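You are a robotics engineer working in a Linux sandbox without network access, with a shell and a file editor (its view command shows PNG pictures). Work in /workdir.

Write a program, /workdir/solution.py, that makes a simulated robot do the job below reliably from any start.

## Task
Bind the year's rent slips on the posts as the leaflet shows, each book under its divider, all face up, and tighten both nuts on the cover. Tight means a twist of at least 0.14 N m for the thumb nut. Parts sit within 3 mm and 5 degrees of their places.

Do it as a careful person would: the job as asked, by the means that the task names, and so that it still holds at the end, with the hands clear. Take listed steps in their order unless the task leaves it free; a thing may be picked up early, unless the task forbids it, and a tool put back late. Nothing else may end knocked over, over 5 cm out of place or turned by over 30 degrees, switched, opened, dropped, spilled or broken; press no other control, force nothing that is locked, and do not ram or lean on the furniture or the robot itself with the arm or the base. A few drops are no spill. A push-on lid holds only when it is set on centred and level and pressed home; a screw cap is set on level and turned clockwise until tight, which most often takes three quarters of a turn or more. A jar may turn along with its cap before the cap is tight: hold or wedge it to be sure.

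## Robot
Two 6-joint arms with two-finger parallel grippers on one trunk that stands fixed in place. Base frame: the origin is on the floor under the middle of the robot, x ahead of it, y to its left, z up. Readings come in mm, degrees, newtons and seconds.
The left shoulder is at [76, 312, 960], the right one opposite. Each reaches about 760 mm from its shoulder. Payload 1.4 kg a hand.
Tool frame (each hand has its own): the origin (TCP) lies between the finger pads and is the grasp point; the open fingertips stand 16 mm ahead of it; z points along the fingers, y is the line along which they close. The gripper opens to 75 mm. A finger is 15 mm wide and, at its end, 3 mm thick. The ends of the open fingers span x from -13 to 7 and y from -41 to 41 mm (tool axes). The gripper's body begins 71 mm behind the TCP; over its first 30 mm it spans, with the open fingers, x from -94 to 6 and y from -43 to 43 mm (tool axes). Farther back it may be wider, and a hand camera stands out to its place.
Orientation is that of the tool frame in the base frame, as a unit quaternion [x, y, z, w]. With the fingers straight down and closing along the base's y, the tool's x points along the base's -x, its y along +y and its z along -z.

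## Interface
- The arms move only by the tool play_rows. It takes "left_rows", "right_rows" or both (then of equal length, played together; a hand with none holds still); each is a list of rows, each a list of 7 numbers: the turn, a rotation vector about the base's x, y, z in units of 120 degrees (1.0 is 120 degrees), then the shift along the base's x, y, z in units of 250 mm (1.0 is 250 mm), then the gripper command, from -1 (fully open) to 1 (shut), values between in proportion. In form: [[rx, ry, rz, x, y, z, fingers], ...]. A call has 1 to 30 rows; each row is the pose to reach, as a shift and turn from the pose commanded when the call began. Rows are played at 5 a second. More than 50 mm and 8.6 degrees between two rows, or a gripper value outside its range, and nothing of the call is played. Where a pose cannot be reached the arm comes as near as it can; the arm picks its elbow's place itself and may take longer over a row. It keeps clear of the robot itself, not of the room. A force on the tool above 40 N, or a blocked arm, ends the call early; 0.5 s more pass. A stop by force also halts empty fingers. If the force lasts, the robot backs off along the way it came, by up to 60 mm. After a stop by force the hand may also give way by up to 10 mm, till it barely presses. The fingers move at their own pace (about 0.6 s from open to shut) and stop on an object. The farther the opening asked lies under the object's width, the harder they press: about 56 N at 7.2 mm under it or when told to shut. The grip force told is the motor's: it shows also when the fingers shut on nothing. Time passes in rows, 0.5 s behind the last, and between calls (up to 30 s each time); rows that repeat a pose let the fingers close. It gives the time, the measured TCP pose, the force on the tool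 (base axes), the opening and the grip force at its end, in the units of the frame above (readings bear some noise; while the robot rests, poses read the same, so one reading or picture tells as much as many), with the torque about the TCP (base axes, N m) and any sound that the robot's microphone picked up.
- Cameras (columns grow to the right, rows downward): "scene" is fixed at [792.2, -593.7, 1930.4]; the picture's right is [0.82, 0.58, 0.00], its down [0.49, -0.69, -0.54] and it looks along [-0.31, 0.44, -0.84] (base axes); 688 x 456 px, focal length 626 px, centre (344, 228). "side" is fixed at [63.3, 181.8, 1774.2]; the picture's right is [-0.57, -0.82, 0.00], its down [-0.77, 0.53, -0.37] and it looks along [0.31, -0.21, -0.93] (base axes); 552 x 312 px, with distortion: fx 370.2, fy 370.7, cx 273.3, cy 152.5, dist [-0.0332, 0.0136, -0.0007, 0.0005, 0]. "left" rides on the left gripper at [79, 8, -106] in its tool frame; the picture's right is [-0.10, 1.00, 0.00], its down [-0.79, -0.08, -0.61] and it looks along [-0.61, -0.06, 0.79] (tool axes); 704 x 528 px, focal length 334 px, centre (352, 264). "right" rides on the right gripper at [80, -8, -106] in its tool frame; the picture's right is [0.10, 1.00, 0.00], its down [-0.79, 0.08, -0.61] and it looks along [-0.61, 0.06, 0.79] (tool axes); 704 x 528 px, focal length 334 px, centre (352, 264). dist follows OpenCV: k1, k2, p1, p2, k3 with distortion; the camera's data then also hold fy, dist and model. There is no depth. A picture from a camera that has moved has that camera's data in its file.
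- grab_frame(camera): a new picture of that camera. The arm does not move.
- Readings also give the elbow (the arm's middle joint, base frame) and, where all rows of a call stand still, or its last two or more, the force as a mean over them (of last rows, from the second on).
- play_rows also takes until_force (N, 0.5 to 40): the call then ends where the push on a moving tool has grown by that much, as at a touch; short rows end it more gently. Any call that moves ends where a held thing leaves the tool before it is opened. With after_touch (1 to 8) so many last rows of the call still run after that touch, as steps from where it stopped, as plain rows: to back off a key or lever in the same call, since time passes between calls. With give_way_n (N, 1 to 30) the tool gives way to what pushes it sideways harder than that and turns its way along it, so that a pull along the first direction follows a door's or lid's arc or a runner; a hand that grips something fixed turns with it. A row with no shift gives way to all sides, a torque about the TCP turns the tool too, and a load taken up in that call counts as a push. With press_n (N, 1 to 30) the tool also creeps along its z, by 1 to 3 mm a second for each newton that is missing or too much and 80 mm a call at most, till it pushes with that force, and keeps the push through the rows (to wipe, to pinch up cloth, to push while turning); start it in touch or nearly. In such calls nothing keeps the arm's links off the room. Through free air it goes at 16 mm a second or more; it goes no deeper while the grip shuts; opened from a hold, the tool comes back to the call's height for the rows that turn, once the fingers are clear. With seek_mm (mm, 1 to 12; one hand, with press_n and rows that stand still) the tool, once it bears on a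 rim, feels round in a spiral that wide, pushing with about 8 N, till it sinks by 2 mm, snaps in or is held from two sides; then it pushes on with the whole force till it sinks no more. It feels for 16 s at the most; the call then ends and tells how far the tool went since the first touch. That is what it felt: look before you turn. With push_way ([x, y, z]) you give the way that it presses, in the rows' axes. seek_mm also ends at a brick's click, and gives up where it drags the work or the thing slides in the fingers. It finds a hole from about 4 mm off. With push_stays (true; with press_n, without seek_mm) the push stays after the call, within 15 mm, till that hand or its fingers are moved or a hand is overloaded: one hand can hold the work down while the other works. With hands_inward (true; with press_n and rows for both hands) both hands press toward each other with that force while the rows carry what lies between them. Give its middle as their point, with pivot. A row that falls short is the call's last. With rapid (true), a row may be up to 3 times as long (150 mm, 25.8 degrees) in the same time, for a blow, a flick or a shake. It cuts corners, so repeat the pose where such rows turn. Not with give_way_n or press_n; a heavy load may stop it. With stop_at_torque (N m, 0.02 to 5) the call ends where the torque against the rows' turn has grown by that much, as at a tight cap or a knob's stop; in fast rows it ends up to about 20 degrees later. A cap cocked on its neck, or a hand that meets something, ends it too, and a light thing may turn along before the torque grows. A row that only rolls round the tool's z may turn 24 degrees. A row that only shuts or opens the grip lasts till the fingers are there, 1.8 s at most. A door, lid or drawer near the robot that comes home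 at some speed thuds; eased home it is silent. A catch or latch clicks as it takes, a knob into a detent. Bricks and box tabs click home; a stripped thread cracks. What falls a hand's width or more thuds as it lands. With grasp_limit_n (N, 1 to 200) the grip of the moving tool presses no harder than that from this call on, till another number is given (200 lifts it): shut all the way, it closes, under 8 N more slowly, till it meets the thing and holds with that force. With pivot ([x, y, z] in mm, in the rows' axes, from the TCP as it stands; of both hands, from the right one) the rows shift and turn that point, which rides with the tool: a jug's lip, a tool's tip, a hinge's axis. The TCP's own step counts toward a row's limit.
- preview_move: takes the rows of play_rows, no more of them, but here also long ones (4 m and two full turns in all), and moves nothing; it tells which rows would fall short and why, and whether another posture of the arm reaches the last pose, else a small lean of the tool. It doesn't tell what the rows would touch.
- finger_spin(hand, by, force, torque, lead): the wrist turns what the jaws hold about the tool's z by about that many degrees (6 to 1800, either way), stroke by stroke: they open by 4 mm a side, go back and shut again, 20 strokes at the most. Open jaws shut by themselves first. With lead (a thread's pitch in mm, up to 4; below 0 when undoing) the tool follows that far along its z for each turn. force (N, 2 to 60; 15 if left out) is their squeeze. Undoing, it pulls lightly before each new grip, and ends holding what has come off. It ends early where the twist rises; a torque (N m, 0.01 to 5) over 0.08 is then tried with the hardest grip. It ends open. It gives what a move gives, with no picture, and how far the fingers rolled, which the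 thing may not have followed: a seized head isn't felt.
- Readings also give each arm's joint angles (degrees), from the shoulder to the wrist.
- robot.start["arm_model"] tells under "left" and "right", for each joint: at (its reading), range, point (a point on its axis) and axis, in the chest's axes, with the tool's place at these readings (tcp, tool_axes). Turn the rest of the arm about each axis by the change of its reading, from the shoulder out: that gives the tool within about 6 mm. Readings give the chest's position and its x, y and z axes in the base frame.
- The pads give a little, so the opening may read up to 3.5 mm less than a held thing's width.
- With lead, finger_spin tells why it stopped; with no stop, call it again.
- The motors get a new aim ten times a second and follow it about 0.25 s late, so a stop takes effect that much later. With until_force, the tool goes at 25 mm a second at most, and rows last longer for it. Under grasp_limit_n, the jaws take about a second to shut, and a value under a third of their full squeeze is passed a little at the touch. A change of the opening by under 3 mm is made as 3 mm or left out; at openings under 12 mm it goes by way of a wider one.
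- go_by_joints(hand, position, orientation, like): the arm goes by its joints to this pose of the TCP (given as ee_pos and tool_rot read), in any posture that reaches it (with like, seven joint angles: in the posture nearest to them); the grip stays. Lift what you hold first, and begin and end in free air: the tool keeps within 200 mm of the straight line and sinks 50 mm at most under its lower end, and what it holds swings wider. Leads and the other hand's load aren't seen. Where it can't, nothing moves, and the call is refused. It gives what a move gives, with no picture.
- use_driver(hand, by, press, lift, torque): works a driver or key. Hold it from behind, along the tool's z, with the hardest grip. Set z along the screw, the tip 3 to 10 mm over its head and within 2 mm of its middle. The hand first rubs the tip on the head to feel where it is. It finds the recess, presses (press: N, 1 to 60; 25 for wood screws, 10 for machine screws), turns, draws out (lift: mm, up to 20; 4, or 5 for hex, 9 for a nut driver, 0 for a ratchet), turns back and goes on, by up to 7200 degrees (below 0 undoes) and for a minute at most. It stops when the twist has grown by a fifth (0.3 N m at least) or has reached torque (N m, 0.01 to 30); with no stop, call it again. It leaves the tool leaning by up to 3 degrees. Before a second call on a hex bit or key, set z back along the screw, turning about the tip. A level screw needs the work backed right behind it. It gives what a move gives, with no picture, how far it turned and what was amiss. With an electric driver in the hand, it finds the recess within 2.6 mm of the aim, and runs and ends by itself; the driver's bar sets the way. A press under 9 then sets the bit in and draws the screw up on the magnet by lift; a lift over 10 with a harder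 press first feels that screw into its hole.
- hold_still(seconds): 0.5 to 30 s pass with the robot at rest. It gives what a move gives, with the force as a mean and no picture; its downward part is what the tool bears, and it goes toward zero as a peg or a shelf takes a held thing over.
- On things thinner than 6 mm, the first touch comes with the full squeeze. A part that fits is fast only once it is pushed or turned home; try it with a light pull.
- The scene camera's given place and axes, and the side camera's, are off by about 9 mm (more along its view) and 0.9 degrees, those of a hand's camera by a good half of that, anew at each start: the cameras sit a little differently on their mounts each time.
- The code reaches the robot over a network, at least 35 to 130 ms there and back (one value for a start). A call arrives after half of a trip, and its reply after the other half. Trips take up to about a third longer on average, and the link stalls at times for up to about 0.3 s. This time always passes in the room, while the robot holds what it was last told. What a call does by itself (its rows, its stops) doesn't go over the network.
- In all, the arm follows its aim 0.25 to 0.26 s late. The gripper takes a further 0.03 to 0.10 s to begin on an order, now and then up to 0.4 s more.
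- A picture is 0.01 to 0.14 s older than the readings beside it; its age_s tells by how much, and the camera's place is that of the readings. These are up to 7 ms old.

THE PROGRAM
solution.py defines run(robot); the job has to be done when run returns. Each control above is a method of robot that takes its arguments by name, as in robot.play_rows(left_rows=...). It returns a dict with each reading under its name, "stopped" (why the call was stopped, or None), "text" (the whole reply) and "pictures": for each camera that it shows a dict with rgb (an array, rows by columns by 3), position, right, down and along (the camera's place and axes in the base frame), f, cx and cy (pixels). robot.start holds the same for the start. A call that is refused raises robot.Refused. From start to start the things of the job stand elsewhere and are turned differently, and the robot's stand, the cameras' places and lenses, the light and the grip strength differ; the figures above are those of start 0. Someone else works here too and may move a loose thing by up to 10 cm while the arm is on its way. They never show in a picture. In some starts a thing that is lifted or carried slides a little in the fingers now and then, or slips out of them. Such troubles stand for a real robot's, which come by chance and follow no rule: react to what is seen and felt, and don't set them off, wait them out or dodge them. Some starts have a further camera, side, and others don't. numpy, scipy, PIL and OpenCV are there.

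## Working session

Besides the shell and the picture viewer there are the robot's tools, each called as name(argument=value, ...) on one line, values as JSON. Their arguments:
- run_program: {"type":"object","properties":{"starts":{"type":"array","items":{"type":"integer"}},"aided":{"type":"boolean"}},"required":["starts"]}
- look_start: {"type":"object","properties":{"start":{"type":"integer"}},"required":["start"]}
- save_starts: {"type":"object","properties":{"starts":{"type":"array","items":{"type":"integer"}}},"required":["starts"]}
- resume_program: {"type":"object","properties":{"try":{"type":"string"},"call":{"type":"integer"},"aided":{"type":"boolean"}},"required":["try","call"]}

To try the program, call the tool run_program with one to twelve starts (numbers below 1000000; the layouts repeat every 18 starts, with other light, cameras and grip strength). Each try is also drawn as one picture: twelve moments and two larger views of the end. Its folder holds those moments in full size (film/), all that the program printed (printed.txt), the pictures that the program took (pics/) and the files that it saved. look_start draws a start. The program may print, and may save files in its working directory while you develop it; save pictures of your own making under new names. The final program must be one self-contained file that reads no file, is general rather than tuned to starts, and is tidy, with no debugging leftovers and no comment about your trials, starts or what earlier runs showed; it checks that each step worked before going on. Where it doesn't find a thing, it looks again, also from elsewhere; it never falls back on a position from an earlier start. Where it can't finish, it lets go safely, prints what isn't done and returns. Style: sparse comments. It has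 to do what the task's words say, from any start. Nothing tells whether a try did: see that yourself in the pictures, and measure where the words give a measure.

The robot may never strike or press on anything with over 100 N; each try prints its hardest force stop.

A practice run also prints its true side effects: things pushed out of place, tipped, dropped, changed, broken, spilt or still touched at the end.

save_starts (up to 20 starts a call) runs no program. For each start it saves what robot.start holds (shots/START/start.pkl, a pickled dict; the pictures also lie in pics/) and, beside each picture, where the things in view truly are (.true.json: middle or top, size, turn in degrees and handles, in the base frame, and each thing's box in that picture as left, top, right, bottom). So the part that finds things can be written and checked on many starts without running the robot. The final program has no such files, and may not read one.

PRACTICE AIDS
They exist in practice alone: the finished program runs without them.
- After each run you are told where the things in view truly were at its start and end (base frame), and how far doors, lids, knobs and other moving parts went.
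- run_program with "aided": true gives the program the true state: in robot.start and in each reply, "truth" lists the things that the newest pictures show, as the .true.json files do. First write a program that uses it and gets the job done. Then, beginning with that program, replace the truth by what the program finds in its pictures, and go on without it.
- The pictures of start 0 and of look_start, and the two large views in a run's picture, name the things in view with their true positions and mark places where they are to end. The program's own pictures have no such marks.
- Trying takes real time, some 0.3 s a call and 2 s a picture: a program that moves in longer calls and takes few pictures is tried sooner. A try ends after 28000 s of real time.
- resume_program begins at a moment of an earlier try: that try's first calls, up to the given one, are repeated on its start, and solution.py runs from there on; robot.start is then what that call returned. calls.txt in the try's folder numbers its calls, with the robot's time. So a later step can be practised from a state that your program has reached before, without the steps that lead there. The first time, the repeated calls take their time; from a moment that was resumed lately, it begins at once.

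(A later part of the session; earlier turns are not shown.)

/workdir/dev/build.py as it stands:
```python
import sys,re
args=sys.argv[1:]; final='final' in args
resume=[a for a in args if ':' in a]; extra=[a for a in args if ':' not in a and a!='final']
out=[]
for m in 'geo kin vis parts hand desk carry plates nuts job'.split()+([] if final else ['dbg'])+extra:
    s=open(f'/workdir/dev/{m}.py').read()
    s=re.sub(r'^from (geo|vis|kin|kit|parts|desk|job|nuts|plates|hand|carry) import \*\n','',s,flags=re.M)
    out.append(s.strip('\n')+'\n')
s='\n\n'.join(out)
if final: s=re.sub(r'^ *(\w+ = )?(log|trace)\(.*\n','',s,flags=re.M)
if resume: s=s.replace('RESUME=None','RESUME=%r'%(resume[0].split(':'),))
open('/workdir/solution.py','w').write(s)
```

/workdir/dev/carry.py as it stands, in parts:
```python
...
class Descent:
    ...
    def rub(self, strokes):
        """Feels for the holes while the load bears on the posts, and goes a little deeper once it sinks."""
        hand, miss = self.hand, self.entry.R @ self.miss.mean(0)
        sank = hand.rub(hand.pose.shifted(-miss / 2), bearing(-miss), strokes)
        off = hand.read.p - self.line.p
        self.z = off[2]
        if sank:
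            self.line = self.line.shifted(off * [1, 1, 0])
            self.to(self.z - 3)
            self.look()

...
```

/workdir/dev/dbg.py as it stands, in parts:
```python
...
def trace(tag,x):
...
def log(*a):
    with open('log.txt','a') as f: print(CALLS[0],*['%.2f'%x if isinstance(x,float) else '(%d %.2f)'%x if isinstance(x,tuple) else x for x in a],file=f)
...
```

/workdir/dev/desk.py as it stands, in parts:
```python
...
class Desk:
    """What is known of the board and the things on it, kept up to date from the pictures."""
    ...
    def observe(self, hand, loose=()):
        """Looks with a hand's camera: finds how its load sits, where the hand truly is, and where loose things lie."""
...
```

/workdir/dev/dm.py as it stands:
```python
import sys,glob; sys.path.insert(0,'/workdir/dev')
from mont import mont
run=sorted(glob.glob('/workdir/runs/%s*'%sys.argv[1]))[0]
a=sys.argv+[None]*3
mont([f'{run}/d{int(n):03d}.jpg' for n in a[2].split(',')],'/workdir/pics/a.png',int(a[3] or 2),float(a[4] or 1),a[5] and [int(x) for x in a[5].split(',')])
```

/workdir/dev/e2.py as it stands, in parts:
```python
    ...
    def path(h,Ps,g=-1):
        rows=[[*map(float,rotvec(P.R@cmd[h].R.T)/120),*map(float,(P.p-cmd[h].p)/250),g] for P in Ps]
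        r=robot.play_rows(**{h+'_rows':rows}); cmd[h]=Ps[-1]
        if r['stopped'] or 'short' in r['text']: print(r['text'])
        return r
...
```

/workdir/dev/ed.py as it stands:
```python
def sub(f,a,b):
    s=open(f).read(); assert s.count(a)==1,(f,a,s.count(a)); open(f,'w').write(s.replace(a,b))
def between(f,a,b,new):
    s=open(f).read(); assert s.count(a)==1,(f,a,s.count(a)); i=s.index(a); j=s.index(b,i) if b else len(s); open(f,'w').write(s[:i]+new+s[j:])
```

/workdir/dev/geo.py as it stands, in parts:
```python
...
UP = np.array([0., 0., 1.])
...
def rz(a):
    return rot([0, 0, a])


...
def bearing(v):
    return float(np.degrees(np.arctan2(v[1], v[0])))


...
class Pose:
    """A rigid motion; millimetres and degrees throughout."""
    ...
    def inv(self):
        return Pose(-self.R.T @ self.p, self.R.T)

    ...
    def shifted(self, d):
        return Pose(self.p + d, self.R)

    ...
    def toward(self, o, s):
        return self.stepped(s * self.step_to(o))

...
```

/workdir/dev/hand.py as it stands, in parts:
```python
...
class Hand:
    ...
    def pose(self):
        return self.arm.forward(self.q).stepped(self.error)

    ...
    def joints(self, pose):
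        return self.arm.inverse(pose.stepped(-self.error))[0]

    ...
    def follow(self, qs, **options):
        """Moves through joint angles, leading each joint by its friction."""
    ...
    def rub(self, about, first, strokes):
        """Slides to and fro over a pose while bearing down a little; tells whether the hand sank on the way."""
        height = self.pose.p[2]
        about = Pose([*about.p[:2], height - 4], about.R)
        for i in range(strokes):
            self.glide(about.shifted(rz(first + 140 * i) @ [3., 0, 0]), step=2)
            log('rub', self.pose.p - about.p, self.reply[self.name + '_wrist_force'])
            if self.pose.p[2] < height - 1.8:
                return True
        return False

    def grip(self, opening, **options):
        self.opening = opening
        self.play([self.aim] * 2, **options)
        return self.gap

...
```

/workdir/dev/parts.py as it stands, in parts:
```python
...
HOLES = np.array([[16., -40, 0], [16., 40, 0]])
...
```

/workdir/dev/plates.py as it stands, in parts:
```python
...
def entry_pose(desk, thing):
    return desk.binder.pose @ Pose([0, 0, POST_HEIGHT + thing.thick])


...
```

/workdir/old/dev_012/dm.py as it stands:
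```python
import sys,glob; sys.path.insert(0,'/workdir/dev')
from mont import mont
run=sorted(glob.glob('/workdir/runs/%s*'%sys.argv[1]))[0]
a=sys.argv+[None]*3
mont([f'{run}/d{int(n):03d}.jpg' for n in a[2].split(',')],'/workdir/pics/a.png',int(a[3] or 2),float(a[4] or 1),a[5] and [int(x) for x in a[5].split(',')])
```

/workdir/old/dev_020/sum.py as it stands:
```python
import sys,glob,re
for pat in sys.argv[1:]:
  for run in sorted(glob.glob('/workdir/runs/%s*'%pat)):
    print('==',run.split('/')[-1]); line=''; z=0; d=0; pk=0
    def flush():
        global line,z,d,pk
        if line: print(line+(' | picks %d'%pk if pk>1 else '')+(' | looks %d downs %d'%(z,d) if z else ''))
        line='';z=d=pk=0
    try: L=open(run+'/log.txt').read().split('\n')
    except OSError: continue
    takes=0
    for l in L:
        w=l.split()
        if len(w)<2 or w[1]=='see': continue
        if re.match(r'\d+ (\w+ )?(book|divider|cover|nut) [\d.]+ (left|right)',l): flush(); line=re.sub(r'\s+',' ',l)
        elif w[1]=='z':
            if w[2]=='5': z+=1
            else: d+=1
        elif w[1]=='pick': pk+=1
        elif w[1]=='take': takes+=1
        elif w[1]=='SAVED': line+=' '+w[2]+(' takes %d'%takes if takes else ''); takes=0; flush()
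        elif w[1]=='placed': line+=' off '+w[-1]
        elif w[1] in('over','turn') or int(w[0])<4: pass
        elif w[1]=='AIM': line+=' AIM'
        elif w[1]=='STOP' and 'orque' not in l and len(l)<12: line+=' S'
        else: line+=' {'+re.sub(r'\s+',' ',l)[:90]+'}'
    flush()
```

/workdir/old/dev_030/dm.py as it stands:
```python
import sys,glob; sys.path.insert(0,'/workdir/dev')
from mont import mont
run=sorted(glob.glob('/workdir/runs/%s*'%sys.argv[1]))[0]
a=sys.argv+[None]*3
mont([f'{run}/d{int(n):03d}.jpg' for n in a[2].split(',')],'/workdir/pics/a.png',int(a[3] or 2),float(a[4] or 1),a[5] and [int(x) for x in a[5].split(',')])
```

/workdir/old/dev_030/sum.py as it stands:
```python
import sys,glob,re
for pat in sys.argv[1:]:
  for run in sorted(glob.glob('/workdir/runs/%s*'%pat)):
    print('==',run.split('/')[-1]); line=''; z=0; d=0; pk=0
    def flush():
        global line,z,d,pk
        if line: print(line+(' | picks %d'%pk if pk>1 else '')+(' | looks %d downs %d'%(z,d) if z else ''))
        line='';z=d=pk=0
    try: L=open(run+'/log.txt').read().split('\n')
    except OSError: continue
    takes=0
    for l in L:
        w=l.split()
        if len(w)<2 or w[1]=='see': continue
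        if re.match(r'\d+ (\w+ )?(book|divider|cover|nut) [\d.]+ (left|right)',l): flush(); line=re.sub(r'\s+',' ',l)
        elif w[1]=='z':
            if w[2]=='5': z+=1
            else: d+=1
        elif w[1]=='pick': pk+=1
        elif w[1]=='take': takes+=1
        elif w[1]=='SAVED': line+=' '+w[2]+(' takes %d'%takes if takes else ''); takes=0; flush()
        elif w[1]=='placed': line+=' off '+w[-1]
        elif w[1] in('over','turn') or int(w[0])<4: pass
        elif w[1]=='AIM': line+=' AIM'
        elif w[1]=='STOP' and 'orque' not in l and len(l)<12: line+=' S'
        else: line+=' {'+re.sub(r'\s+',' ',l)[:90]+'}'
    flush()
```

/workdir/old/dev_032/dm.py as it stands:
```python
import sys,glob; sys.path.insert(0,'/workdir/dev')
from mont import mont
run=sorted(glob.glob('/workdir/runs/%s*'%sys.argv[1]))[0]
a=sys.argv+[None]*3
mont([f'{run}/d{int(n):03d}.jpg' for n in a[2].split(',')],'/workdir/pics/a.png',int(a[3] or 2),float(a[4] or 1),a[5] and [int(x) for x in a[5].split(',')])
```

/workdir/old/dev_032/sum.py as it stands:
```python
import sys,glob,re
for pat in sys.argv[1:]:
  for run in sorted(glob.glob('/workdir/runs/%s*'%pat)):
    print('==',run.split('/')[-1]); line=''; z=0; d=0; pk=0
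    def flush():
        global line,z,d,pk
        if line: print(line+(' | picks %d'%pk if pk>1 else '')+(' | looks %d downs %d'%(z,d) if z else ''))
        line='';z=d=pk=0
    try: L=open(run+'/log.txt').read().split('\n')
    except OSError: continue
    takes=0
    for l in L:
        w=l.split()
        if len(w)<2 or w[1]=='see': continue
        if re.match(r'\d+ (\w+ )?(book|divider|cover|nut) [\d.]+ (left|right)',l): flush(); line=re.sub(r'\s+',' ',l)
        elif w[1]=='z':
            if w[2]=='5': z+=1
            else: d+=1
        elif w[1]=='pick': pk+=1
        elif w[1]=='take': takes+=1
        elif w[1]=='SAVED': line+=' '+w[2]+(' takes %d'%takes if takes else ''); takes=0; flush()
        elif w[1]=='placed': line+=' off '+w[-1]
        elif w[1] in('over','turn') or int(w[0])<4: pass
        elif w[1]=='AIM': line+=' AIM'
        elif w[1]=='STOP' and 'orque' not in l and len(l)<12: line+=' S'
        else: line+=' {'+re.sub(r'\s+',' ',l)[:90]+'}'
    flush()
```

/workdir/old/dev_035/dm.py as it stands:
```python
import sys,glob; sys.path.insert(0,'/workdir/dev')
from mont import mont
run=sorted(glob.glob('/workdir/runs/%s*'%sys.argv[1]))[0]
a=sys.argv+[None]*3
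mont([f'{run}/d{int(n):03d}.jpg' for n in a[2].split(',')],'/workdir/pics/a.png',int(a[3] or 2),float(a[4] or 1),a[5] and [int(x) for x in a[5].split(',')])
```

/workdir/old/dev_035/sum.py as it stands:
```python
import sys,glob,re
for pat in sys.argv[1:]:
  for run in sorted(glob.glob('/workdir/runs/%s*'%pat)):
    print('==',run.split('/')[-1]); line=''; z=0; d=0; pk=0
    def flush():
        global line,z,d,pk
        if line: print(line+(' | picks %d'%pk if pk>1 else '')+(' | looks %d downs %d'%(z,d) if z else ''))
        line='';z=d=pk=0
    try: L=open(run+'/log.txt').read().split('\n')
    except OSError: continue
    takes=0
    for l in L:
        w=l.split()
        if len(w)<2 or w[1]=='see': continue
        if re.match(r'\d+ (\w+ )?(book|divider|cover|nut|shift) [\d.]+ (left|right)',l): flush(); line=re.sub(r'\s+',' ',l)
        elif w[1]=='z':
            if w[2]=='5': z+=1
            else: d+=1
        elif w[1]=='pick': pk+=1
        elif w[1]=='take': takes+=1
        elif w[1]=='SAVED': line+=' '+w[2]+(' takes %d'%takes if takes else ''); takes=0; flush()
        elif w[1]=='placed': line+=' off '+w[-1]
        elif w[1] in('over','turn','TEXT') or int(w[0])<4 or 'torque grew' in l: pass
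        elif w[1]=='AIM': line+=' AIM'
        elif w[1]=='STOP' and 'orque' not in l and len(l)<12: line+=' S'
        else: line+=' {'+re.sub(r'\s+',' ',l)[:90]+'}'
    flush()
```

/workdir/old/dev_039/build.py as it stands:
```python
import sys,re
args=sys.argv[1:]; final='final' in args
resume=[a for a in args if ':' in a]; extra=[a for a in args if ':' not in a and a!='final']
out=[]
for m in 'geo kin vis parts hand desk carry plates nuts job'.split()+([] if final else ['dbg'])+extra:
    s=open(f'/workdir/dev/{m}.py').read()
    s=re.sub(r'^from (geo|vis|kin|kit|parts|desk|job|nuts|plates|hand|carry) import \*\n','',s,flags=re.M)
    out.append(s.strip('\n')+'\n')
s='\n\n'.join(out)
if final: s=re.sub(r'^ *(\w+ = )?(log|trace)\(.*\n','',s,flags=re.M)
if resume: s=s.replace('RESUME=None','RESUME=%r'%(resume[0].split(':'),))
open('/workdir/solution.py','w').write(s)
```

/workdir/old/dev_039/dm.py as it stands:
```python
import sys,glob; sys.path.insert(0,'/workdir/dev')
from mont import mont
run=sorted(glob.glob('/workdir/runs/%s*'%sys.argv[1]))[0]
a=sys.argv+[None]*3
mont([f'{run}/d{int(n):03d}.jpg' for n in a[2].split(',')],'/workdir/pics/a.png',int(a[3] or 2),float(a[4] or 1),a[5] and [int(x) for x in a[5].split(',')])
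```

```bash
cd /workdir && python3 dev/sum.py 039 | cut -c1-330 | head -100
```

```text
== 039_start12
10 yellow book 61.22 left [-0. 19.6 4.7][116.4 116.4 -20.5] [417.1 -20.2 753. ] | picks 3
31 yellow book 14.57 right [-0. 1.6 9.8][124.7 124.7 -5.4] None~ high [ 0.9  1.2] t=99 | looks 2 downs 3
61 yellow divider 6.68 right [-0. 1.6 7.3][124.7 124.7 -5.4] None~~~~~~~~~~~~~~~~~~~~~~~~~~~~~~~~~ high [ 1.4  1.1] t=195 | looks 2 downs 8
128 green book 7.63 right [-0. -1.6 3.8][-124.7 124.7 5.4] None~ high [ 0.6  0.6] t=237 | looks 3 downs 4
158 green divider 9.86 right [-0. -1.6 7.3][-124.7 124.7 5.4] None high [ 0.7  0.5] t=268 | looks 2 downs 2
181 blue book 6.51 right [-0. 1.6 3.8][124.7 124.7 -5.4] None high [ 0.4  0.7] t=301 | looks 2 downs 2
204 blue divider 15.75 right [-0. -5.6 8.2][-116.4 116.4 20.5] None high [ 0.2  0.2] t=340 | looks 4 downs 2
231 red book 6.99 right [-0. 1.6 3.8][124.7 124.7 -5.4] None high [ 0.1  0.3] t=382 | looks 5 downs 2
259 red divider 9.40 right [-0. -1.6 7.3][-124.7 124.7 5.4] None high [ 0.1 -0. ] t=414 | looks 2 downs 2
281 cover 14.62 right [ 0. -1.1 4.9][-124.7 -124.7 -5.4] None high [-0.5 -0.4] t=451 | looks 4 downs 2
 {309 inspect nut 70.0 [138.4 -35. 3.5][ 0.7 1.8 6.6] 1.91}
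309 nut 12.49 right [-3.5 -2.6 6.6][-52. 157.2 6.9]~ {333 wrench right -15 125.41 -90.59} t=656 takes 13 | looks 3 downs 2
 {410 inspect nut 70.0 [-56.3 -21.2 7.3][ 1.2 -0.9 8.2] 1.48}
410 nut 14.14 right [ 2.8 -4.3 6.7][-144.7 79.2 32.1] {429 wrench right -15 135.65 -80.35} t=855 takes 13 | looks 2 downs 1
 {504 wrench right -15 125.51 -90.49} t=874 takes 2
 {518 wrench right -15 135.85 -80.15} AIM t=892 takes 2
== 039_start22
10 yellow book 34.50 left [ 0. 19.2 3.9][ 116.4 -116.4 20.5] None high [ 1.4  0.9] t=61 | picks 2 | looks 2 downs 2
37 yellow divider 23.49 right [ 0. -3.8 7.2][-119.3 -119.3 -15.7] None high [ 1.4  3.6] {60 press 16.31 right [506.4 -17.8 782.2][-113.5 113.4 25.2]}~~~~~~~~ high [ 0.9  0.5] t=123 | looks 1 downs 2
73 green book 32.09 right [ -0. -19.6 4.7][-116.4 116.4 20.5] None high [ 0.7  0.6] t=153 | looks 2 downs 2
97 green divider 46.95 right [-0.8 -3.8 8.7][-120.1 -121. -19. ] None~ high [ 0.6  0.5] t=187 | looks 1 downs 3
121 blue book 20.26 right [ 0. -3.8 3.7][-119.3 -119.3 -15.7] None high [ 0.5  0.8] t=213 | looks 1 downs 2
142 blue divider 37.05 left [-0. 19.6 8.2][116.4 116.4 -20.5] None~~ high [ 0.8  1.1] t=258 | looks 3 downs 5
174 red book 23.86 right [ 0. -3.8 3.7][-119.3 -119.3 -15.7] None high [ 0.3  0.5] t=292 | looks 2 downs 2
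197 red divider 36.32 left [-0. 19.6 8.2][116.4 116.4 -20.5] None high [-0.  -0.2] t=326 | looks 2 downs 2
220 cover 83.18 left [-0.5 5.1 5.9][ 121.8 -111.6 21.5] [ 374. 225.1 758. ]
237 cover 34.15 left [-0. 19.6 6.7][116.4 116.4 -20.5] None high [-0.7 -0.7] t=393 | looks 3 downs 2
 {264 inspect nut 70.0 [ 18.1 -101.2 6. ][ 0.3 -1.1 -1.9] 1.10}
264 nut 20.08 right [ 2.9 4.2 6.7][146.4 76.7 -32.5] {283 wrench right -15 119.14 -60.86} t=617 takes 17 | looks 2 downs 1
 {368 inspect nut 70.0 [-57.9 -47.5 8.4][ 1.7 0.1 5.9] 1.66}
368 nut 26.24 left [-0.6 -5.1 6.7][-105.6 119.7 23.4] AIM {389 wrench left -15 40.74 -109.26} t=850 takes 18 | looks 2 downs 1
 {481 wrench right -15 125.17 -66.83} t=883 takes 2
 {501 wrench left -15 47.02 -108.98} AIM t=917 takes 2
== 039_start31
10 yellow book 15.14 left [-0. 3. 4.3][122. 122. -10.7] None high [ 1.   1.4] t=49 | looks 1 downs 2
33 yellow divider 23.21 left [-0. 19.6 8.2][116.4 116.4 -20.5] None high [ 0.6  0.5] t=78 | looks 2 downs 2
57 green book 13.45 left [-0. 3. 4.3][122. 122. -10.7] None high [ 0.9  1.4] t=106 | looks 2 downs 2
81 green divider 34.79 right [ -0. -19.6 8.2][-116.4 116.4 20.5] None high [ 0.9  0.9] t=141 | looks 2 downs 2
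106 blue book 17.24 left [-0. 3. 4.3][122. 122. -10.7] None~~~~~~~~~~~~~~~~ high [ 0.6  0.9] t=206 | looks 2 downs 4
151 blue divider 13.68 left [-0. 3. 7.8][122. 122. -10.7] None high [ 0.2  0.6] t=236 | looks 3 downs 2
176 red book 31.73 right [ -0. -19.6 4.7][-116.4 116.4 20.5] None high [ 0.3  0.2] t=269 | looks 2 downs 2
199 red divider 16.21 left [-0. 3. 7.8][122. 122. -10.7] None high [-0.1 -0.2] t=301 | looks 2 downs 2
222 cover 18.03 left [-0. 5.6 6.7][116.4 116.4 -20.5] None high [ 3.2  3.2] {243 press 6.83 left [ 455.8 50.9 820. ][124.2 125.2 -5.4]}~~~~~~~~ high [-0.1 -0.3] t=344 | looks 2 downs 2
 AIM {260 inspect nut 70.0 [126.9 -83.6 4.1][-0.9 1.8 5.5] 2.01}
260 nut 23.43 right [-5.2 0.1 6.7][ 1.2 155. -0.3] {279 wrench right -15 133.92 -58.08} t=568 takes 18 | looks 2 downs 1
 {382 inspect nut 70.0 [ 57.7 -92.5 4.4][-1.5 0.5 0.5] 1.60}
382 nut 21.57 left [ 1. 5.1 6.7][125. 102.8 -27.7] AIM {390 MISHAP the nut moved under the fingers} {392 locate nut 0.91 [501. -44. 757.]} {394 inspect nut 53.157143 [ 57.8 -92.9 4.6][ 1.7 1. -0.9] 1.97}
394 nut 16.51 left [-4.5 -2.4 6.7][-37.7 150.9 8.4] {400 MISHAP the nut moved under the fingers} {402 locate nut 0.91 [501. -44. 757.]} AIM {405 inspect nut 56.7 [ 57.5 -92.5 5.3][ 1.5 1.4 -9. ] 2.09}
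405 nut 16.52 left [-4.8 -1.8 6.7][-28.2 152.7 6.3] {411 MISHAP the nut moved under the fingers} {413 locate nut 0.91 [501. -44. 757.]} {415 inspect nut 54.914288 [ 57.9 -92.8 4.4][ 3.5 -0.8 -0.5] 3.55}
415 nut 16.51 left [-1.5 -4.9 6.7][-94.2 127.6 20.9] {421 MISHAP the nut moved under the fingers} {423 locate nut 0.90 [501. -44. 757.]} {425 inspect nut 56.7 [ 59.7 -94.3 1.3][ 1.1 2. -18.5] 2.31}
425 nut 16.50 left [-5.1 -0.7 6.7][-10. 154.7 2.2] {431 MISHAP the nut moved under the fingers} {433 locate nut 0.90 [501. -44. 757.]} {435 inspect nut 48.057144 [ 57.1 -92.1 5.7][ 1.8 1.3 -3.6] 2.22}
435 nut 16.50 left [-4.7 -2.1 6.7][-32.9 151.9 7.3] {441 MISHAP the nut moved under the fingers} {443 locate nut 0.90 [501. -44. 757.]} {445 inspect nut 58.514286 [ 57.2 -92.2 5.5][ 1.8 1.2 5.9] 2.15}
445 nut 16.49 left [-4.7 -2. 6.7][-31. 152.2 6.9] {451 MISHAP the nut moved under the fingers} {453 locate nut 0.90 [501. -44. 757.]} {455 inspect nut 56.7 [ 57.8 -92.7 4.6][ 2.1 1.1 -1.2] 2.35}
455 nut 16.49 left [-4.3 -2.8 6.7][-44. 149.4 9.8] {461 MISHAP the nut moved under the fingers} {463 locate nut 0.90 [501. -44. 757.]} {465 inspect nut 54.914288 [ 57.8 -92.7 4.5][ 1.5 0.7 0.4] 1.63}
465 nut 16.50 left [-4.2 -3. 6.7][-47.8 148.3 10.6] {471 MISHAP the nut moved under the fingers} {473 locate nut 0.89 [501. -44. 757.]} {475 inspect nut 54.914288 [ 57.4 -92.4 5.2][ 3.7 0.6 -0.5] 3.80}
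475 nut 16.50 left [-3.3 -4. 6.7][-67.3 141.6 14.9] {481 MISHAP the nut moved under the fingers} {483 locate nut 0.90 [501. -44. 757.]} {485 inspect nut 60.357143 [ 57.4 -92.2 5.3][ 2.1 0.6 7.4] 2.13}
485 nut 16.50 left [-3.9 -3.4 6.7][-54.4 146.3 12.1] {491 MISHAP the nut moved under the fingers} {493 locate nut 0.91 [501. -44. 757.]} {495 inspect nut 54.914288 [ 57.1 -91.9 6. ][ 1.6 1.8 -7.4] 2.45}
495 nut 16.50 left [-5. -1.4 6.7][-20.9 153.7 4.6] {501 MISHAP the nut moved under the fingers} {503 locate nut 0.89 [501. -44. 757.]} {505 inspect nut 53.157143 [ 57.6 -92.5 5. ][ 0.6 -0.7 -5.4] 0.93}
505 nut 16.51 left [ 2. -4.8 6.7][-136. 90.7 30.1] {511 MISHAP the nut moved under the fingers} {513 locate nut 0.91 [501. -44. 757.]} {515 inspect nut 56.7 [ 57.1 -92.2 5.7][ 2. 0.5 15.7] 2.05}
515 nut 16.50 left [-4.1 -3.2 6.7][-50.6 147.5 11.2] {521 MISHAP the nut moved under the fingers} {523 locate nut 0.90 [501. -44. 757.]} {525 inspect nut 56.7 [ 56.9 -91.9 6. ][ 0.2 2.1 -2.3] 2.08}
525 nut 16.49 left [-4.7 2.1 6.7][ 31.6 152.1 -7. ] {531 MISHAP the nut moved under the fingers} {533 locate nut 0.90 [501. -44. 757.]} {535 inspect nut 59.507042 [ 57.1 -92.1 5.6][ 1.9 1.4 6.6] 2.38}
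535 nut 16.49 left [-4.9 -1.7 6.7][-25.4 153.1 5.6] {541 MISHAP the nut moved under the fingers} {543 locate nut 0.90 [501. -44. 757.]} {545 inspect nut 56.7 [ 59.1 -93.8 2.2][ 2.3 1.6 19.6] 2.82}
545 nut 16.49 left [-5. -1.3 6.7][-19.2 153.9 4.3] {551 MISHAP the nut moved under the fingers} {553 locate nut 0.90 [501. -44. 757.]} {555 inspect nut 56.7 [ 57. -91.8 6.1][ 0.7 1. -4.2] 1.21}
555 nut 16.50 left [-5.1 -0.6 6.7][ -9.5 154.7 2.1] {561 MISHAP the nut moved under the fingers} {563 locate nut 0.91 [501. -44. 757.]} {565 inspect nut 56.7 [ 57.4 -92.3 5.1][ 2.1 0. 3.4] 2.06}
565 nut 16.49 left [-2.8 -4.3 6.7][-74.7 138.3 16.6] {571 MISHAP the nut moved under the fingers} {573 locate nut 0.90 [501. -44. 757.]} {575 inspect nut 56.7 [ 57.5 -92.4 5. ][ 0.4 2. 2.4] 2.00}
575 nut 16.50 left [-4.9 1.7 6.7][ 26.2 153. -5.8] {581 MISHAP the nut moved under the fingers}
== 039_start33
10 yellow book 57.10 left [-0. 5.6 4.7][116.4 116.4 -20.5] [416.1 -55.5 753. ]
26 yellow book 13.23 right [-0. 1.6 9.8][124.7 124.7 -5.4] None high [ 0.9  1.1] t=91 | looks 3 downs 2
55 yellow divider 5.92 right [-0. 1.6 7.3][124.7 124.7 -5.4] None high [ 1.9  3.9] {81 press 4.39 right [ 442.5 -176.9 782.2][-123.4 120.8 10.8]}~~~~~~~~ high [ 1.8  1.9] t=150 | looks 3 downs 2
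94 green book 6.68 right [-0. -1.6 3.8][-124.7 124.7 5.4] None high [ 1.4  1. ] t=180 | looks 2 downs 2
118 green divider 8.10 right [-0. 1.6 7.3][124.7 124.7 -5.4] None high [ 0.6  0.7] t=210 | looks 1 downs 2
139 blue book 5.79 right [-0. 1.6 3.8][124.7 124.7 -5.4] None high [ 0.6  0.8] t=238 | looks 2 downs 2
162 blue divider 13.62 right [-0. -4.3 8.1][-119.3 119.3 15.7] None~~~~~~~~~~~~~~~~~~~~~~~~~~~~~~~~~~~~~~~~~~~~~~~~~~~~~~~~~~~~~~~~~~~~~ high [ 0.1  0.3] t=407 | looks 4 downs 12
277 red book 6.19 right [-0. 1.6 3.8][124.7 124.7 -5.4] None high [ 0.3  0.4] t=445 | picks 2 | looks 3 downs 2
303 red divider 8.09 right [-0. -1.6 7.3][-124.7 124.7 5.4] None~ high [-0.   0.2] t=478 | looks 2 downs 3
327 cover 10.35 right [-0. 1.6 5.8][124.7 124.7 -5.4] None high [-0.3 -0.2] t=507 | looks 2 downs 2
 {350 inspect nut 70.0 [ 98.5 -141.9 7.9][-1. -0.3 -5.6] 1.06}
350 nut 8.37 right [ 0.4 4.3 6.6][124.5 114.4 -16.4] {367 wrench right -15 126.51 -89.49} t=700 takes 13 | looks 1 downs 1
 {442 inspect nut 68.01428 [ 5.8 -106. 5.7][-0.4 -0.4 -3.1] 0.56}
442 nut 10.55 right [-2.5 3.5 6.6][ 75.5 148.2 -9.9] {461 wrench right -15 137.39 -78.61} t=889 takes 12 | looks 2 downs 1
 {530 wrench right -15 126.56 -89.44} t=907 takes 2
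 {545 wrench right -15 137.58 -78.42} t=926 takes 3
```

```bash
cd /workdir && awk '$1>=380 && $1<=412' runs/039_start31/log.txt | cut -c1-170; python3 dev/dm.py 039_start31 394,396,398,400 2 2 230,130,480,330
```

```text
380 SAVED t=568
382   see n=545 sh=0.87 err=[-0.8  1.1  0.2 -0.1 -0.   0.3] 
382 inspect nut 70.0 [ 57.7 -92.5   4.4][-1.5  0.5  0.5] 1.60
382 nut 21.57 left [ 1.   5.1  6.7][125.  102.8 -27.7]
384 AIM [ 0.4  0.2  1.6 -0.8  1.2  1.3]
386   see n=315 sh=0.83 err=[-1.9  1.6  0.1  0.5 -0.   0.1] 
386 over nut (48 0.86) [ 1.2  0.9  0. ]
388   see n=190 sh=0.74 err=[-1.7 -0.7 -0.7  0.4 -0.1 -0.1] 
388 over nut (0 0.00) [ 1.2  0.9  0. ]
390   see n=117 sh=0.74 err=[-0.9 -0.7 -0.5  0.3 -0.1  0.1] 
390 MISHAP the nut moved under the fingers
392   see n=279 sh=0.86 err=[-3.3  0.4 -0.6  0.6  0.   0. ] 
392 locate nut 0.91 [501. -44. 757.]
394   see n=262 sh=0.84 err=[-2.7 -0.5  3.3  0.3 -0.3  0.2] 
394 inspect nut 53.157143 [ 57.8 -92.9   4.6][ 1.7  1.  -0.9] 1.97
394 nut 16.51 left [-4.5 -2.4  6.7][-37.7 150.9   8.4]
396   see n=307 sh=0.80 err=[-1.8  2.4  0.3  0.5  0.   0.2] 
396 over nut (38 0.72) [-0.2 -0.2  0. ]
398   see n=186 sh=0.72 err=[ 0.3  1.3 -0.7  0.4 -0.1  0.1] 
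398 over nut (0 0.00) [-0.2 -0.2  0. ]
400   see n=116 sh=0.75 err=[-0.6  0.7 -0.5  0.3 -0.1  0.2] 
400 MISHAP the nut moved under the fingers
402   see n=275 sh=0.84 err=[-2.6  1.3 -0.3  0.6  0.   0.2] 
402 locate nut 0.91 [501. -44. 757.]
403 AIM [-0.4  0.3  1.3 -1.1 -0.6 -0.5]
405   see n=256 sh=0.83 err=[-3.   0.8  0.7  0.5 -0.   0. ] 
405 inspect nut 56.7 [ 57.5 -92.5   5.3][ 1.5  1.4 -9. ] 2.09
405 nut 16.52 left [-4.8 -1.8  6.7][-28.2 152.7   6.3]
407   see n=298 sh=0.78 err=[-1.7  2.3  0.3  0.5 -0.   0.2] 
407 over nut (37 0.71) [-0.2 -0.2  0. ]
409   see n=209 sh=0.75 err=[-2.1  0.1 -0.6  0.4 -0.1 -0. ] 
409 over nut (0 0.00) [-0.2 -0.2  0. ]
411   see n=113 sh=0.74 err=[-1.5  0.1 -0.5  0.2 -0.2 -0. ] 
411 MISHAP the nut moved under the fingers
```

View /workdir/pics/a.png

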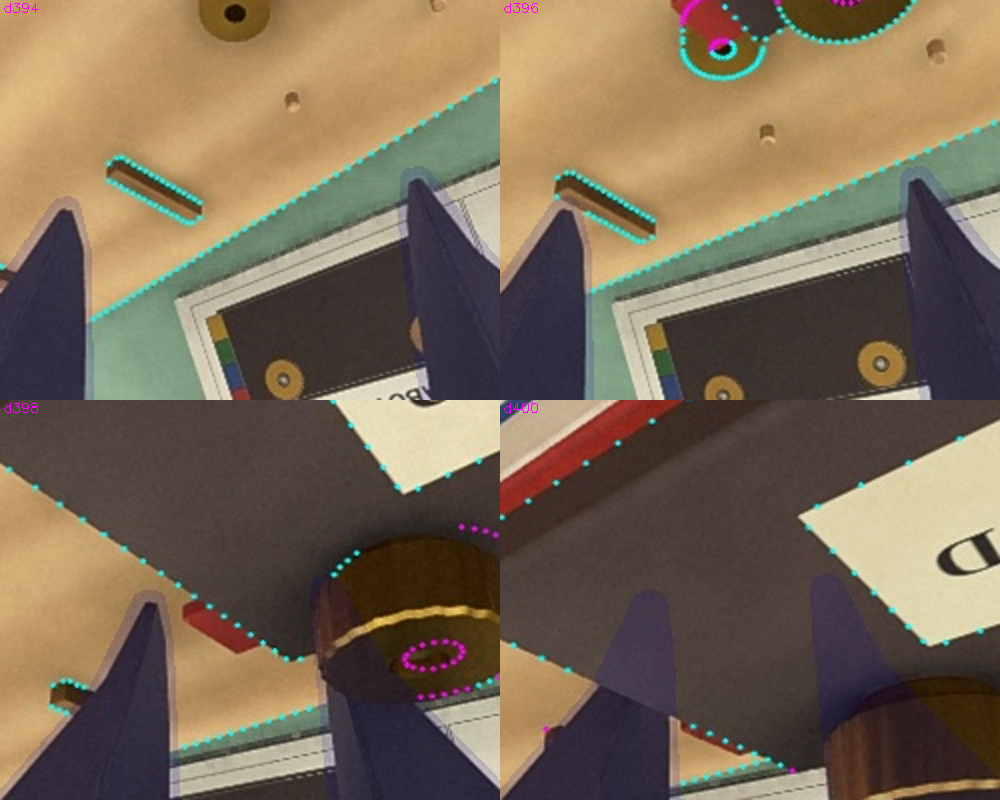

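```bash
cd /workdir && awk '$1>=170 && $1<=277' runs/039_start33/log.txt | cut -c1-150 | awk '$2!="rub" || NR<50'; echo; awk '$1>=70 && $1<=128' runs/039_start12/log.txt | cut -c1-150
```

```text
171   see n=180 sh=0.90 err=[ 0.3 -1.9 -2.5 -0.8  0.3  0.1] held 1.00 [-2.5  0.1  7.6][ 119.4 -119.2  -15.7]
173   see n=425 sh=0.98 err=[-1.   1.2  0.2 -0.2  0.   0.2] held 0.96 [-2.5  0.   7.7][ 119.4 -119.1  -15.5]
175   see n=368 sh=0.96 err=[ 0.4 -1.1  1.2 -0.1 -0.  -0. ] held 0.97 [-2.5  0.   7.6][ 119.4 -119.1  -15.5]
175 z 5 [-0.1 -2.5  4.   0.2 -2.5  3.8] [-0.2  0.3 -0.2]
177   see n=385 sh=0.96 err=[ 0.2 -0.8  1.3 -0.1 -0.  -0.1] held 1.00 [-1.5  0.  11.1][ 120.1 -119.6  -14.8]
177 z 5 [-1.5 -0.5  0.2 -1.  -0.5  1.4] [ 0.9 -0.  -0.3]
179   see n=379 sh=0.95 err=[-0.1 -0.7  1.1 -0.2 -0.1 -0.1] held 0.99 [-1.6  0.  11.2][ 120.1 -119.5  -14.8]
179 z 5 [-1.  -0.7  2.6 -1.  -0.7  2.6] [-0. -0. -0.]
181   see n=388 sh=0.95 err=[ 0.3 -1.   1.3 -0.1 -0.  -0.1] held 0.96 [-1.6  0.  11.2][ 120.1 -119.5  -14.7]
181 z 5 [ 0.3 -0.1  3.5  0.2 -0.1  3.9] [ 0.3  0.3  0.1]
183   see n=372 sh=0.95 err=[ 0.1 -0.7  1.3 -0.2 -0.1 -0. ] held 0.86 [-1.5  0.  11.1][ 120.1 -119.6  -15.2]
183 z -6 [ 0.3  0.  -5.6  0.2  0.  -5.5] [ 0.1  0.   0.1]
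186   see n=372 sh=0.96 err=[ 0.2 -0.8  2.4 -0.2 -0.1 -0. ] held 0.88 [-1.5  0.  11.1][ 120.  -119.5  -15.1]
186 z -24 [  0.7   0.1 -12.2   0.6   0.1 -12.2] [ 0.   0.1  0. ]
187 rub [ 0.5  0.5  5.2] [4.4, 0.9, 4.1]
188 rub [ 1.3 -2.   5.1] [-2.7, 0.0, 1.9]
189 rub [ 0.3  0.8  4.6] [0.0, -1.0, 5.7]
190 rub [ 1.3 -1.8  4.8] [-0.2, 1.3, 5.1]
191 rub [ 0.7  0.9  4.8] [-4.4, -1.9, 3.9]
192 rub [ 0.6  1.   5.1] [3.0, -0.1, 2.2]
193 rub [ 1.3 -1.8  4.4] [-5.4, -0.4, 2.4]
194 rub [ 0.2  1.4  4.5] [-3.2, -3.2, 3.9]
196   see n=366 sh=0.95 err=[ 0.  -1.   2.2 -0.2 -0.1 -0.1] held 0.85 [-1.3  0.1 10.9][ 120.7 -120.2  -14. ]
196 z -25 [  0.5   0.5 -13.4   1.    0.4 -12. ] [ 1.1 -0.2 -0.3]
197 rub [ 1.  -1.4  4.7] [2.1, 0.7, 3.7]
198 rub [ 0.6 -0.1  4.6] [-5.4, -1.8, 3.8]
199 rub [ 0.5  0.7  4.4] [3.2, -0.3, 6.1]
200 rub [ 1.6 -2.4  4.4] [1.6, 0.3, 6.3]
201 rub [ 0.6  0.4  4.5] [-5.3, -3.8, 4.1]
202 rub [ 0.6  0.3  5.3] [4.4, 0.8, 2.0]
203 rub [ 1.2 -2.1  4.3] [-4.9, -1.7, 3.5]
204 rub [ 0.1  0.8  4.2] [-0.9, -1.8, 5.8]
206   see n=357 sh=0.96 err=[ 0.  -0.7  2.2 -0.2 -0.  -0. ] held 0.86 [-1.5  0.  11. ][ 121.1 -120.6  -13.2]
206 z -25 [  0.5   0.6 -14.6   1.    0.5 -12.1] [ 1.8 -0.4 -0.3]
207 rub [ 1.1 -1.6  4.3] [-1.5, 0.2, 4.3]
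208 rub [ 0.6  0.4  4.6] [-5.6, -2.9, 4.7]
209 rub [ 0.3  1.   4.8] [2.9, -0.7, 5.0]
210 rub [ 1.3 -1.9  4. ] [1.4, 0.1, 6.2]
211 rub [ 0.2  1.1  4.3] [-5.0, -2.9, 4.7]
212 rub [-0.1  0.8  4.4] [1.5, -0.2, 3.7]
213 rub [ 1.4 -1.6  4.4] [-5.5, -0.3, 3.8]
214 rub [ 0.3  1.1  4.3] [2.1, -1.1, 6.9]
216   see n=348 sh=0.95 err=[ 0.2 -1.2  1.9 -0.1 -0.1 -0.1] held 0.82 [-2.4  0.  11.4][ 121.2 -120.7  -12.2]
216 z -25 [  0.4   1.5 -15.9   1.    1.5 -12.7] [ 2.3  0.  -0.5]
217 rub [ 1.2 -1.5  4.2] [2.0, 0.4, 5.8]
218 rub [ 0.5  0.4  4.2] [-6.3, -2.3, 4.1]
219 rub [ 0.2  0.5  4.2] [2.9, 0.0, 4.8]
220 rub [ 1.7 -2.1  4.1] [-4.3, -0.4, 3.4]
221 rub [ 0.5  1.   3.9] [-6.6, -5.0, 3.8]
226   see n=346 sh=0.93 err=[ 0.2 -1.1  2.  -0.1 -0.1 -0.1] held 0.83 [-1.4  0.  11. ][ 121.9 -121.3  -11.6]
226 z -25 [  0.4   0.4 -16.9   1.    0.3 -12. ] [ 3.5 -0.3 -0.5]
236   see n=346 sh=0.93 err=[ 0.3 -1.2  2.1 -0.1 -0.1 -0.1] held 0.85 [-1.4  0.  11. ][ 122.1 -121.6  -11.1]
236 z -25 [  0.4   0.4 -17.5   1.    0.2 -12. ] [ 3.9 -0.3 -0.4]
246   see n=348 sh=0.95 err=[ 0.  -1.   2.  -0.1 -0.1 -0.1] held 0.88 [-1.4  0.  11. ][ 122.3 -121.8  -10.6]
246 z -25 [  0.4   0.4 -18.    1.    0.2 -12. ] [ 4.3 -0.3 -0.5]
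256   see n=338 sh=0.93 err=[ 0.2 -1.4  2.1 -0.1 -0.1 -0.1] held 0.88 [-1.4  0.  11.1][ 122.6 -122.1  -10.2]
256 z -25 [  0.5   0.3 -18.7   1.    0.1 -12. ] [ 4.8 -0.2 -0.4]
266   see n=339 sh=0.93 err=[-0.3 -0.9  2.1 -0.1 -0.  -0. ] held 0.89 [-1.4  0.  11.1][ 122.9 -122.3   -9.8]
266 z -25 [  0.1   0.4 -19.    1.    0.1 -12. ] [ 5.1 -0.4 -0.7]
273   see n=326 sh=0.96 err=[ 0.1 -1.   1.4 -0.2 -0.  -0.1] held 0.86 [-1.4  0.1 11.2][ 122.2 -121.8  -11. ]
273 z -27 [ -0.2   0.3 -27.8   0.7   0.2 -22.7] [ 3.7 -0.2 -0.7]
274   see n=326 sh=0.96 err=[ 0.2 -1.   1.4 -0.2 -0.  -0.1] held 0.86 [-1.4  0.1 11.2][ 122.2 -121.8  -11. ]
274 z -27 [ -0.2   0.3 -27.8   0.7   0.2 -22.7] [ 3.7 -0.2 -0.7]
277   see n=581 sh=0.99 err=[-0.6 -0.7  0.2 -0.3 -0.1 -0.1] 
277 placed blue divider (110 1.00) [-0.  -0.1  0.4][ 0.2  0.5 -0.1] [ 0.1  0.3]
277 SAVED t=407
277 red book 6.19 right [-0.   1.6  3.8][124.7 124.7  -5.4] None

70   see n=262 sh=0.99 err=[ 0.   0.2 -0.8  0.7 -0.7 -0.2] held 0.99 [-1.2  0.1  6.5][-124.9 -124.9    5.4]
72   see n=821 sh=0.98 err=[ 0.3 -0.6  0.4 -0.  -0.1 -0.2] held 0.94 [-1.2  0.1  6.4][-124.7 -124.7    5. ]
74   see n=794 sh=0.99 err=[ 0.3 -0.8  0.6 -0.  -0.1 -0.1] held 0.96 [-1.2  0.1  6.3][-124.7 -124.7    5. ]
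74 z 5 [-1.3 -0.9  3.8 -1.4 -0.9  3.2] [-0.4  0.4  0.1]
76   see n=793 sh=0.99 err=[ 0.2 -0.5  0.6 -0.  -0.1 -0.1] held 0.95 [-1.2  0.1  6.4][-124.8 -124.7    5.1]
76 z 5 [-0.4  0.6  4.3 -0.5  0.6  4.1] [-0.1 -0.3  0.1]
78   see n=748 sh=0.99 err=[ 0.2 -0.6  0.6 -0.  -0.  -0.1] held 0.89 [-1.2  0.   6.3][-124.8 -124.8    5.3]
78 z -6 [-0.   0.7 -6.  -0.1  0.7 -6.2] [-0.1 -0.4  0.1]
80   see n=724 sh=0.99 err=[ 0.5 -0.7  0.7 -0.1 -0.1 -0.1] held 0.87 [-1.2  0.   6.4][-124.8 -124.8    5.5]
80 z -18 [  0.5   0.8 -11.8   0.4   0.8 -11.8] [ 0.  -0.6  0.1]
81 rub [ 1.  -1.6  3.5] [1.5, 1.9, 6.0]
82 rub [ 0.5  0.7  4. ] [-5.2, -1.5, 1.9]
83 rub [ 0.3  1.   4. ] [4.5, 0.0, 2.2]
84 rub [ 1.  -1.3  3.8] [-6.6, -1.4, 3.3]
85 rub [ 0.6  1.   3.5] [-1.0, -1.5, 3.7]
86 rub [ 1.3 -1.5  3.9] [2.5, 1.2, 3.3]
87 rub [ 0.8  0.3  3.9] [-4.6, -1.3, 4.0]
88 rub [ 0.5  0.9  4. ] [4.0, 0.0, 2.4]
90   see n=716 sh=0.99 err=[ 0.3 -0.3  1.2 -0.1 -0.1 -0. ] held 0.87 [-1.2  0.1  6.3][-124.7 -124.7    5.5]
90 z -25 [  1.    0.9 -12.    0.7   0.9 -12. ] [-0.  -1.4  0.2]
91 rub [ 0.8 -0.7  4.4] [3.0, 1.6, 4.0]
92 rub [ 0.4  1.1  4.5] [-4.3, -1.7, 3.9]
93 rub [ 0.2  1.3  4.6] [3.1, -0.7, 2.8]
94 rub [ 0.9 -0.6  4. ] [-3.8, -0.1, 2.6]
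95 rub [ 0.1  1.3  4.1] [-5.5, -2.0, 3.6]
96 rub [ 1.  -1.   4.2] [2.8, 1.4, 4.3]
97 rub [ 1.4 -0.9  4.5] [-3.9, -1.3, 3.3]
98 rub [ 0.6  1.4  4.4] [2.0, -1.5, 4.3]
100   see n=719 sh=0.99 err=[ 0.3 -0.1  1.1 -0.1 -0.1 -0. ] held 0.88 [-1.3  0.   6.3][-124.7 -124.7    5.6]
100 z -26 [  1.    0.9 -12.    0.8   0.9 -12. ] [-0.  -1.4  0.2]
101 rub [ 0.9 -0.6  4.4] [2.4, 2.0, 3.7]
102 rub [ 0.5  1.2  4.4] [-4.3, -1.1, 3.9]
103 rub [ 0.2  1.7  4.3] [3.0, -0.3, 5.6]
104 rub [ 1.  -1.2  3.9] [1.5, 0.8, 5.1]
105 rub [ 0.4  1.7  4.5] [-4.5, -2.6, 3.2]
106 rub [ 0.8 -0.7  4.9] [3.6, 2.6, 0.3]
107 rub [ 0.9 -0.9  4.2] [-4.1, 0.0, 2.9]
108 rub [-0.   1.6  3.7] [1.8, 0.3, 4.4]
110   see n=717 sh=0.99 err=[ 0.1 -0.   1.3 -0.2 -0.1  0. ] held 0.86 [-1.2  0.   6.3][-125.2 -125.2    4.9]
110 z -27 [  1.1   0.9 -11.8   0.8   0.8 -13.6] [-1.3 -1.6  0.2]
111 rub [ 0.5 -0.4  4.5] [2.6, 1.7, 3.6]
112 rub [ 0.8 -0.6  4.3] [-5.0, -0.5, 1.0]
113 rub [-0.2  1.9  3.7] [2.0, 0.0, 4.6]
114 rub [ 0.6 -0.7  3.7] [1.9, 1.9, 5.6]
115 rub [ 0.4  1.6  3.4] [-4.5, -1.9, 3.7]
116 rub [ 0.8 -0.1  4. ] [4.0, 2.2, 1.0]
117 rub [ 0.9 -0.3  3.5] [-3.6, -1.1, 3.4]
118 rub [ 0.1  1.8  2.8] [1.9, 0.9, 6.6]
120   see n=696 sh=0.99 err=[-0.1  0.4  1.  -0.2 -0.1  0.1] held 0.86 [-1.3  0.1  6.5][127.2 127.3  -0.2]
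120 z -28 [  1.    0.7 -12.    0.9   0.3 -20.2] [-5.9 -1.5  0.2]
121 rub [-1.6 -0.8 -6.4] [2.6, 2.4, -0.8]
123   see n=611 sh=0.99 err=[ 0.   0.7  0.4 -0.2 -0.1  0.1] held 0.80 [-1.4  0.1  6.5][-127.1 -127.3    0.3]
123 z -32 [ -1.    0.1 -28.   -0.7  -0.2 -35.2] [-5.2 -1.1 -0.1]
125   see n=555 sh=0.96 err=[ 0.2  0.4  0.4 -0.2 -0.1  0.1] held 0.80 [-1.5  0.1  6.5][-127.1 -127.3    0.4]
125 z -42 [ -0.9   0.  -38.5  -0.7  -0.3 -45.7] [-5.2 -1.1 -0.1]
128   see n=1020 sh=0.96 err=[-0.7  0.7 -0.  -0.1 -0.1  0.1] 
128 placed yellow divider (96 0.87) [-0.6  1.3  1.2][-0.2 -0.3 -0. ] [ 1.4  1.1]
128 SAVED t=195
128 green book 7.63 right [-0.  -1.6  3.8][-124.7  124.7    5.4] None
```

```bash
cd /workdir && python3 - <<'E'
import sys; sys.path.insert(0,'dev')
from ed import *
between('dev/hand.py','''        height = self.pose.p[2]
''','''    def grip(''','''        height, bias = self.pose.p[2], -4 * UP
        about = Pose([*about.p[:2], height], about.R)
        for i in range(strokes):
            goal = about.shifted(rz(first + 140 * i) @ [2.5, 0, 0])
            self.follow([self.joints(self.pose.toward(goal, s).shifted(bias)) for s in (0, .3, .6, .8, 1)])
            log('rub', self.pose.p - about.p, bias, self.reply[self.name + '_wrist_force'])
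            if self.pose.p[2] < height - 1.8:
                return True
            bias[:2] = np.clip(bias + .5 * (about.p - self.pose.p), -4, 4)[:2]
        return False

''')
sub('dev/carry.py','hand.pose.shifted(-miss / 2)','hand.pose.shifted(-miss)')
E
cat > dev/e17.py <<'E'
def run(robot):
    robot = trace('robot', robot); desk = trace('desk', Desk(robot)); hand=desk.working
    entry=entry_pose(desk,hand.load)
    for _ in range(4):
        miss=((entry.inv@hand.pose@hand.held)(HOLES)-HOLES); log('miss',miss.ravel())
        if miss[:,2].max()<-15: break
        m=miss.mean(0); hand.rub(hand.pose.shifted(-m),bearing(-m),8); desk.observe(hand)
E
python3 dev/build.py 039_start33:state186 e17; ls shots | tr '\n' ' '
```

```text
0 1 10 11 12 13 14 15 16 17 18 19 2 20 21 22 23 24 25 26 27 28 29 3 30 31 32 33 34 35 4 41 44 5 6 7 8 9 
```

resume_program(try="039_start33", call=186)

```text
start 33: the program ran to its end; ended at 298 s after 17 calls; force stops 0; side effects: rent divider2 is still touched; picture: runs/040_start33/film.png
truly, at the start (base frame, mm): yellow slip book middle [537.0, 75.0, 757.0], turned -88.0 degrees; yellow divider middle [321.0, -400.0, 754.0], turned -91.0 degrees; green slip book middle [321.0, -81.0, 757.0], turned -92.0 degrees; green divider middle [537.0, -400.0, 754.0], turned -88.0 degrees; blue slip book middle [321.0, -239.0, 757.0], turned -89.0 degrees; blue divider middle [429.0, 70.0, 754.0], turned -92.0 degrees; red slip book middle [429.0, -395.0, 757.0], turned -91.0 degrees; red divider middle [321.0, 70.0, 754.0], turned -89.0 degrees; binder cover middle [541.0, -90.0, 755.0], turned -90.0 degrees; thumb nut middle [535.0, -302.0, 751.0], turned -49.0 degrees; thumb nut middle [443.0, -266.0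, 751.0], turned -19.0 degrees; post binder middle [437.0, -160.0, 777.0], turned -90.0 degrees; binder work board middle [429.0, -160.0, 741.0], turned -90.0 degrees
truly, at the end (base frame, mm): yellow slip book middle [436.0, -160.0, 755.0], turned -90.0 degrees; yellow divider middle [437.0, -164.0, 760.0], turned -90.0 degrees; green slip book middle [436.0, -160.0, 766.0], turned -90.0 degrees; green divider middle [436.0, -165.0, 771.0], turned -90.0 degrees; blue slip book middle [436.0, -160.0, 777.0], turned -90.0 degrees; blue divider middle [436.0, -164.0, 792.0], turned -90.0 degrees; red slip book middle [429.0, -395.0, 757.0], turned -91.0 degrees; red divider middle [321.0, 70.0, 754.0], turned -89.0 degrees; binder cover middle [541.0, -90.0, 755.0], turned -90.0 degrees; thumb nut middle [535.0, -302.0, 751.0], turned -49.0 degrees; thumb nut middle [443.0, -266.0, 751.0], turned -19.0 degrees; post binder middle [437.0, -160.0, 777.0], turned -90.0 degrees; binder work board middle [429.0, -160.0, 741.0], turned -90.0 degrees; rent binder leaflet middle [737.0, -207.0, 863.0], turned -83.0 degrees
```

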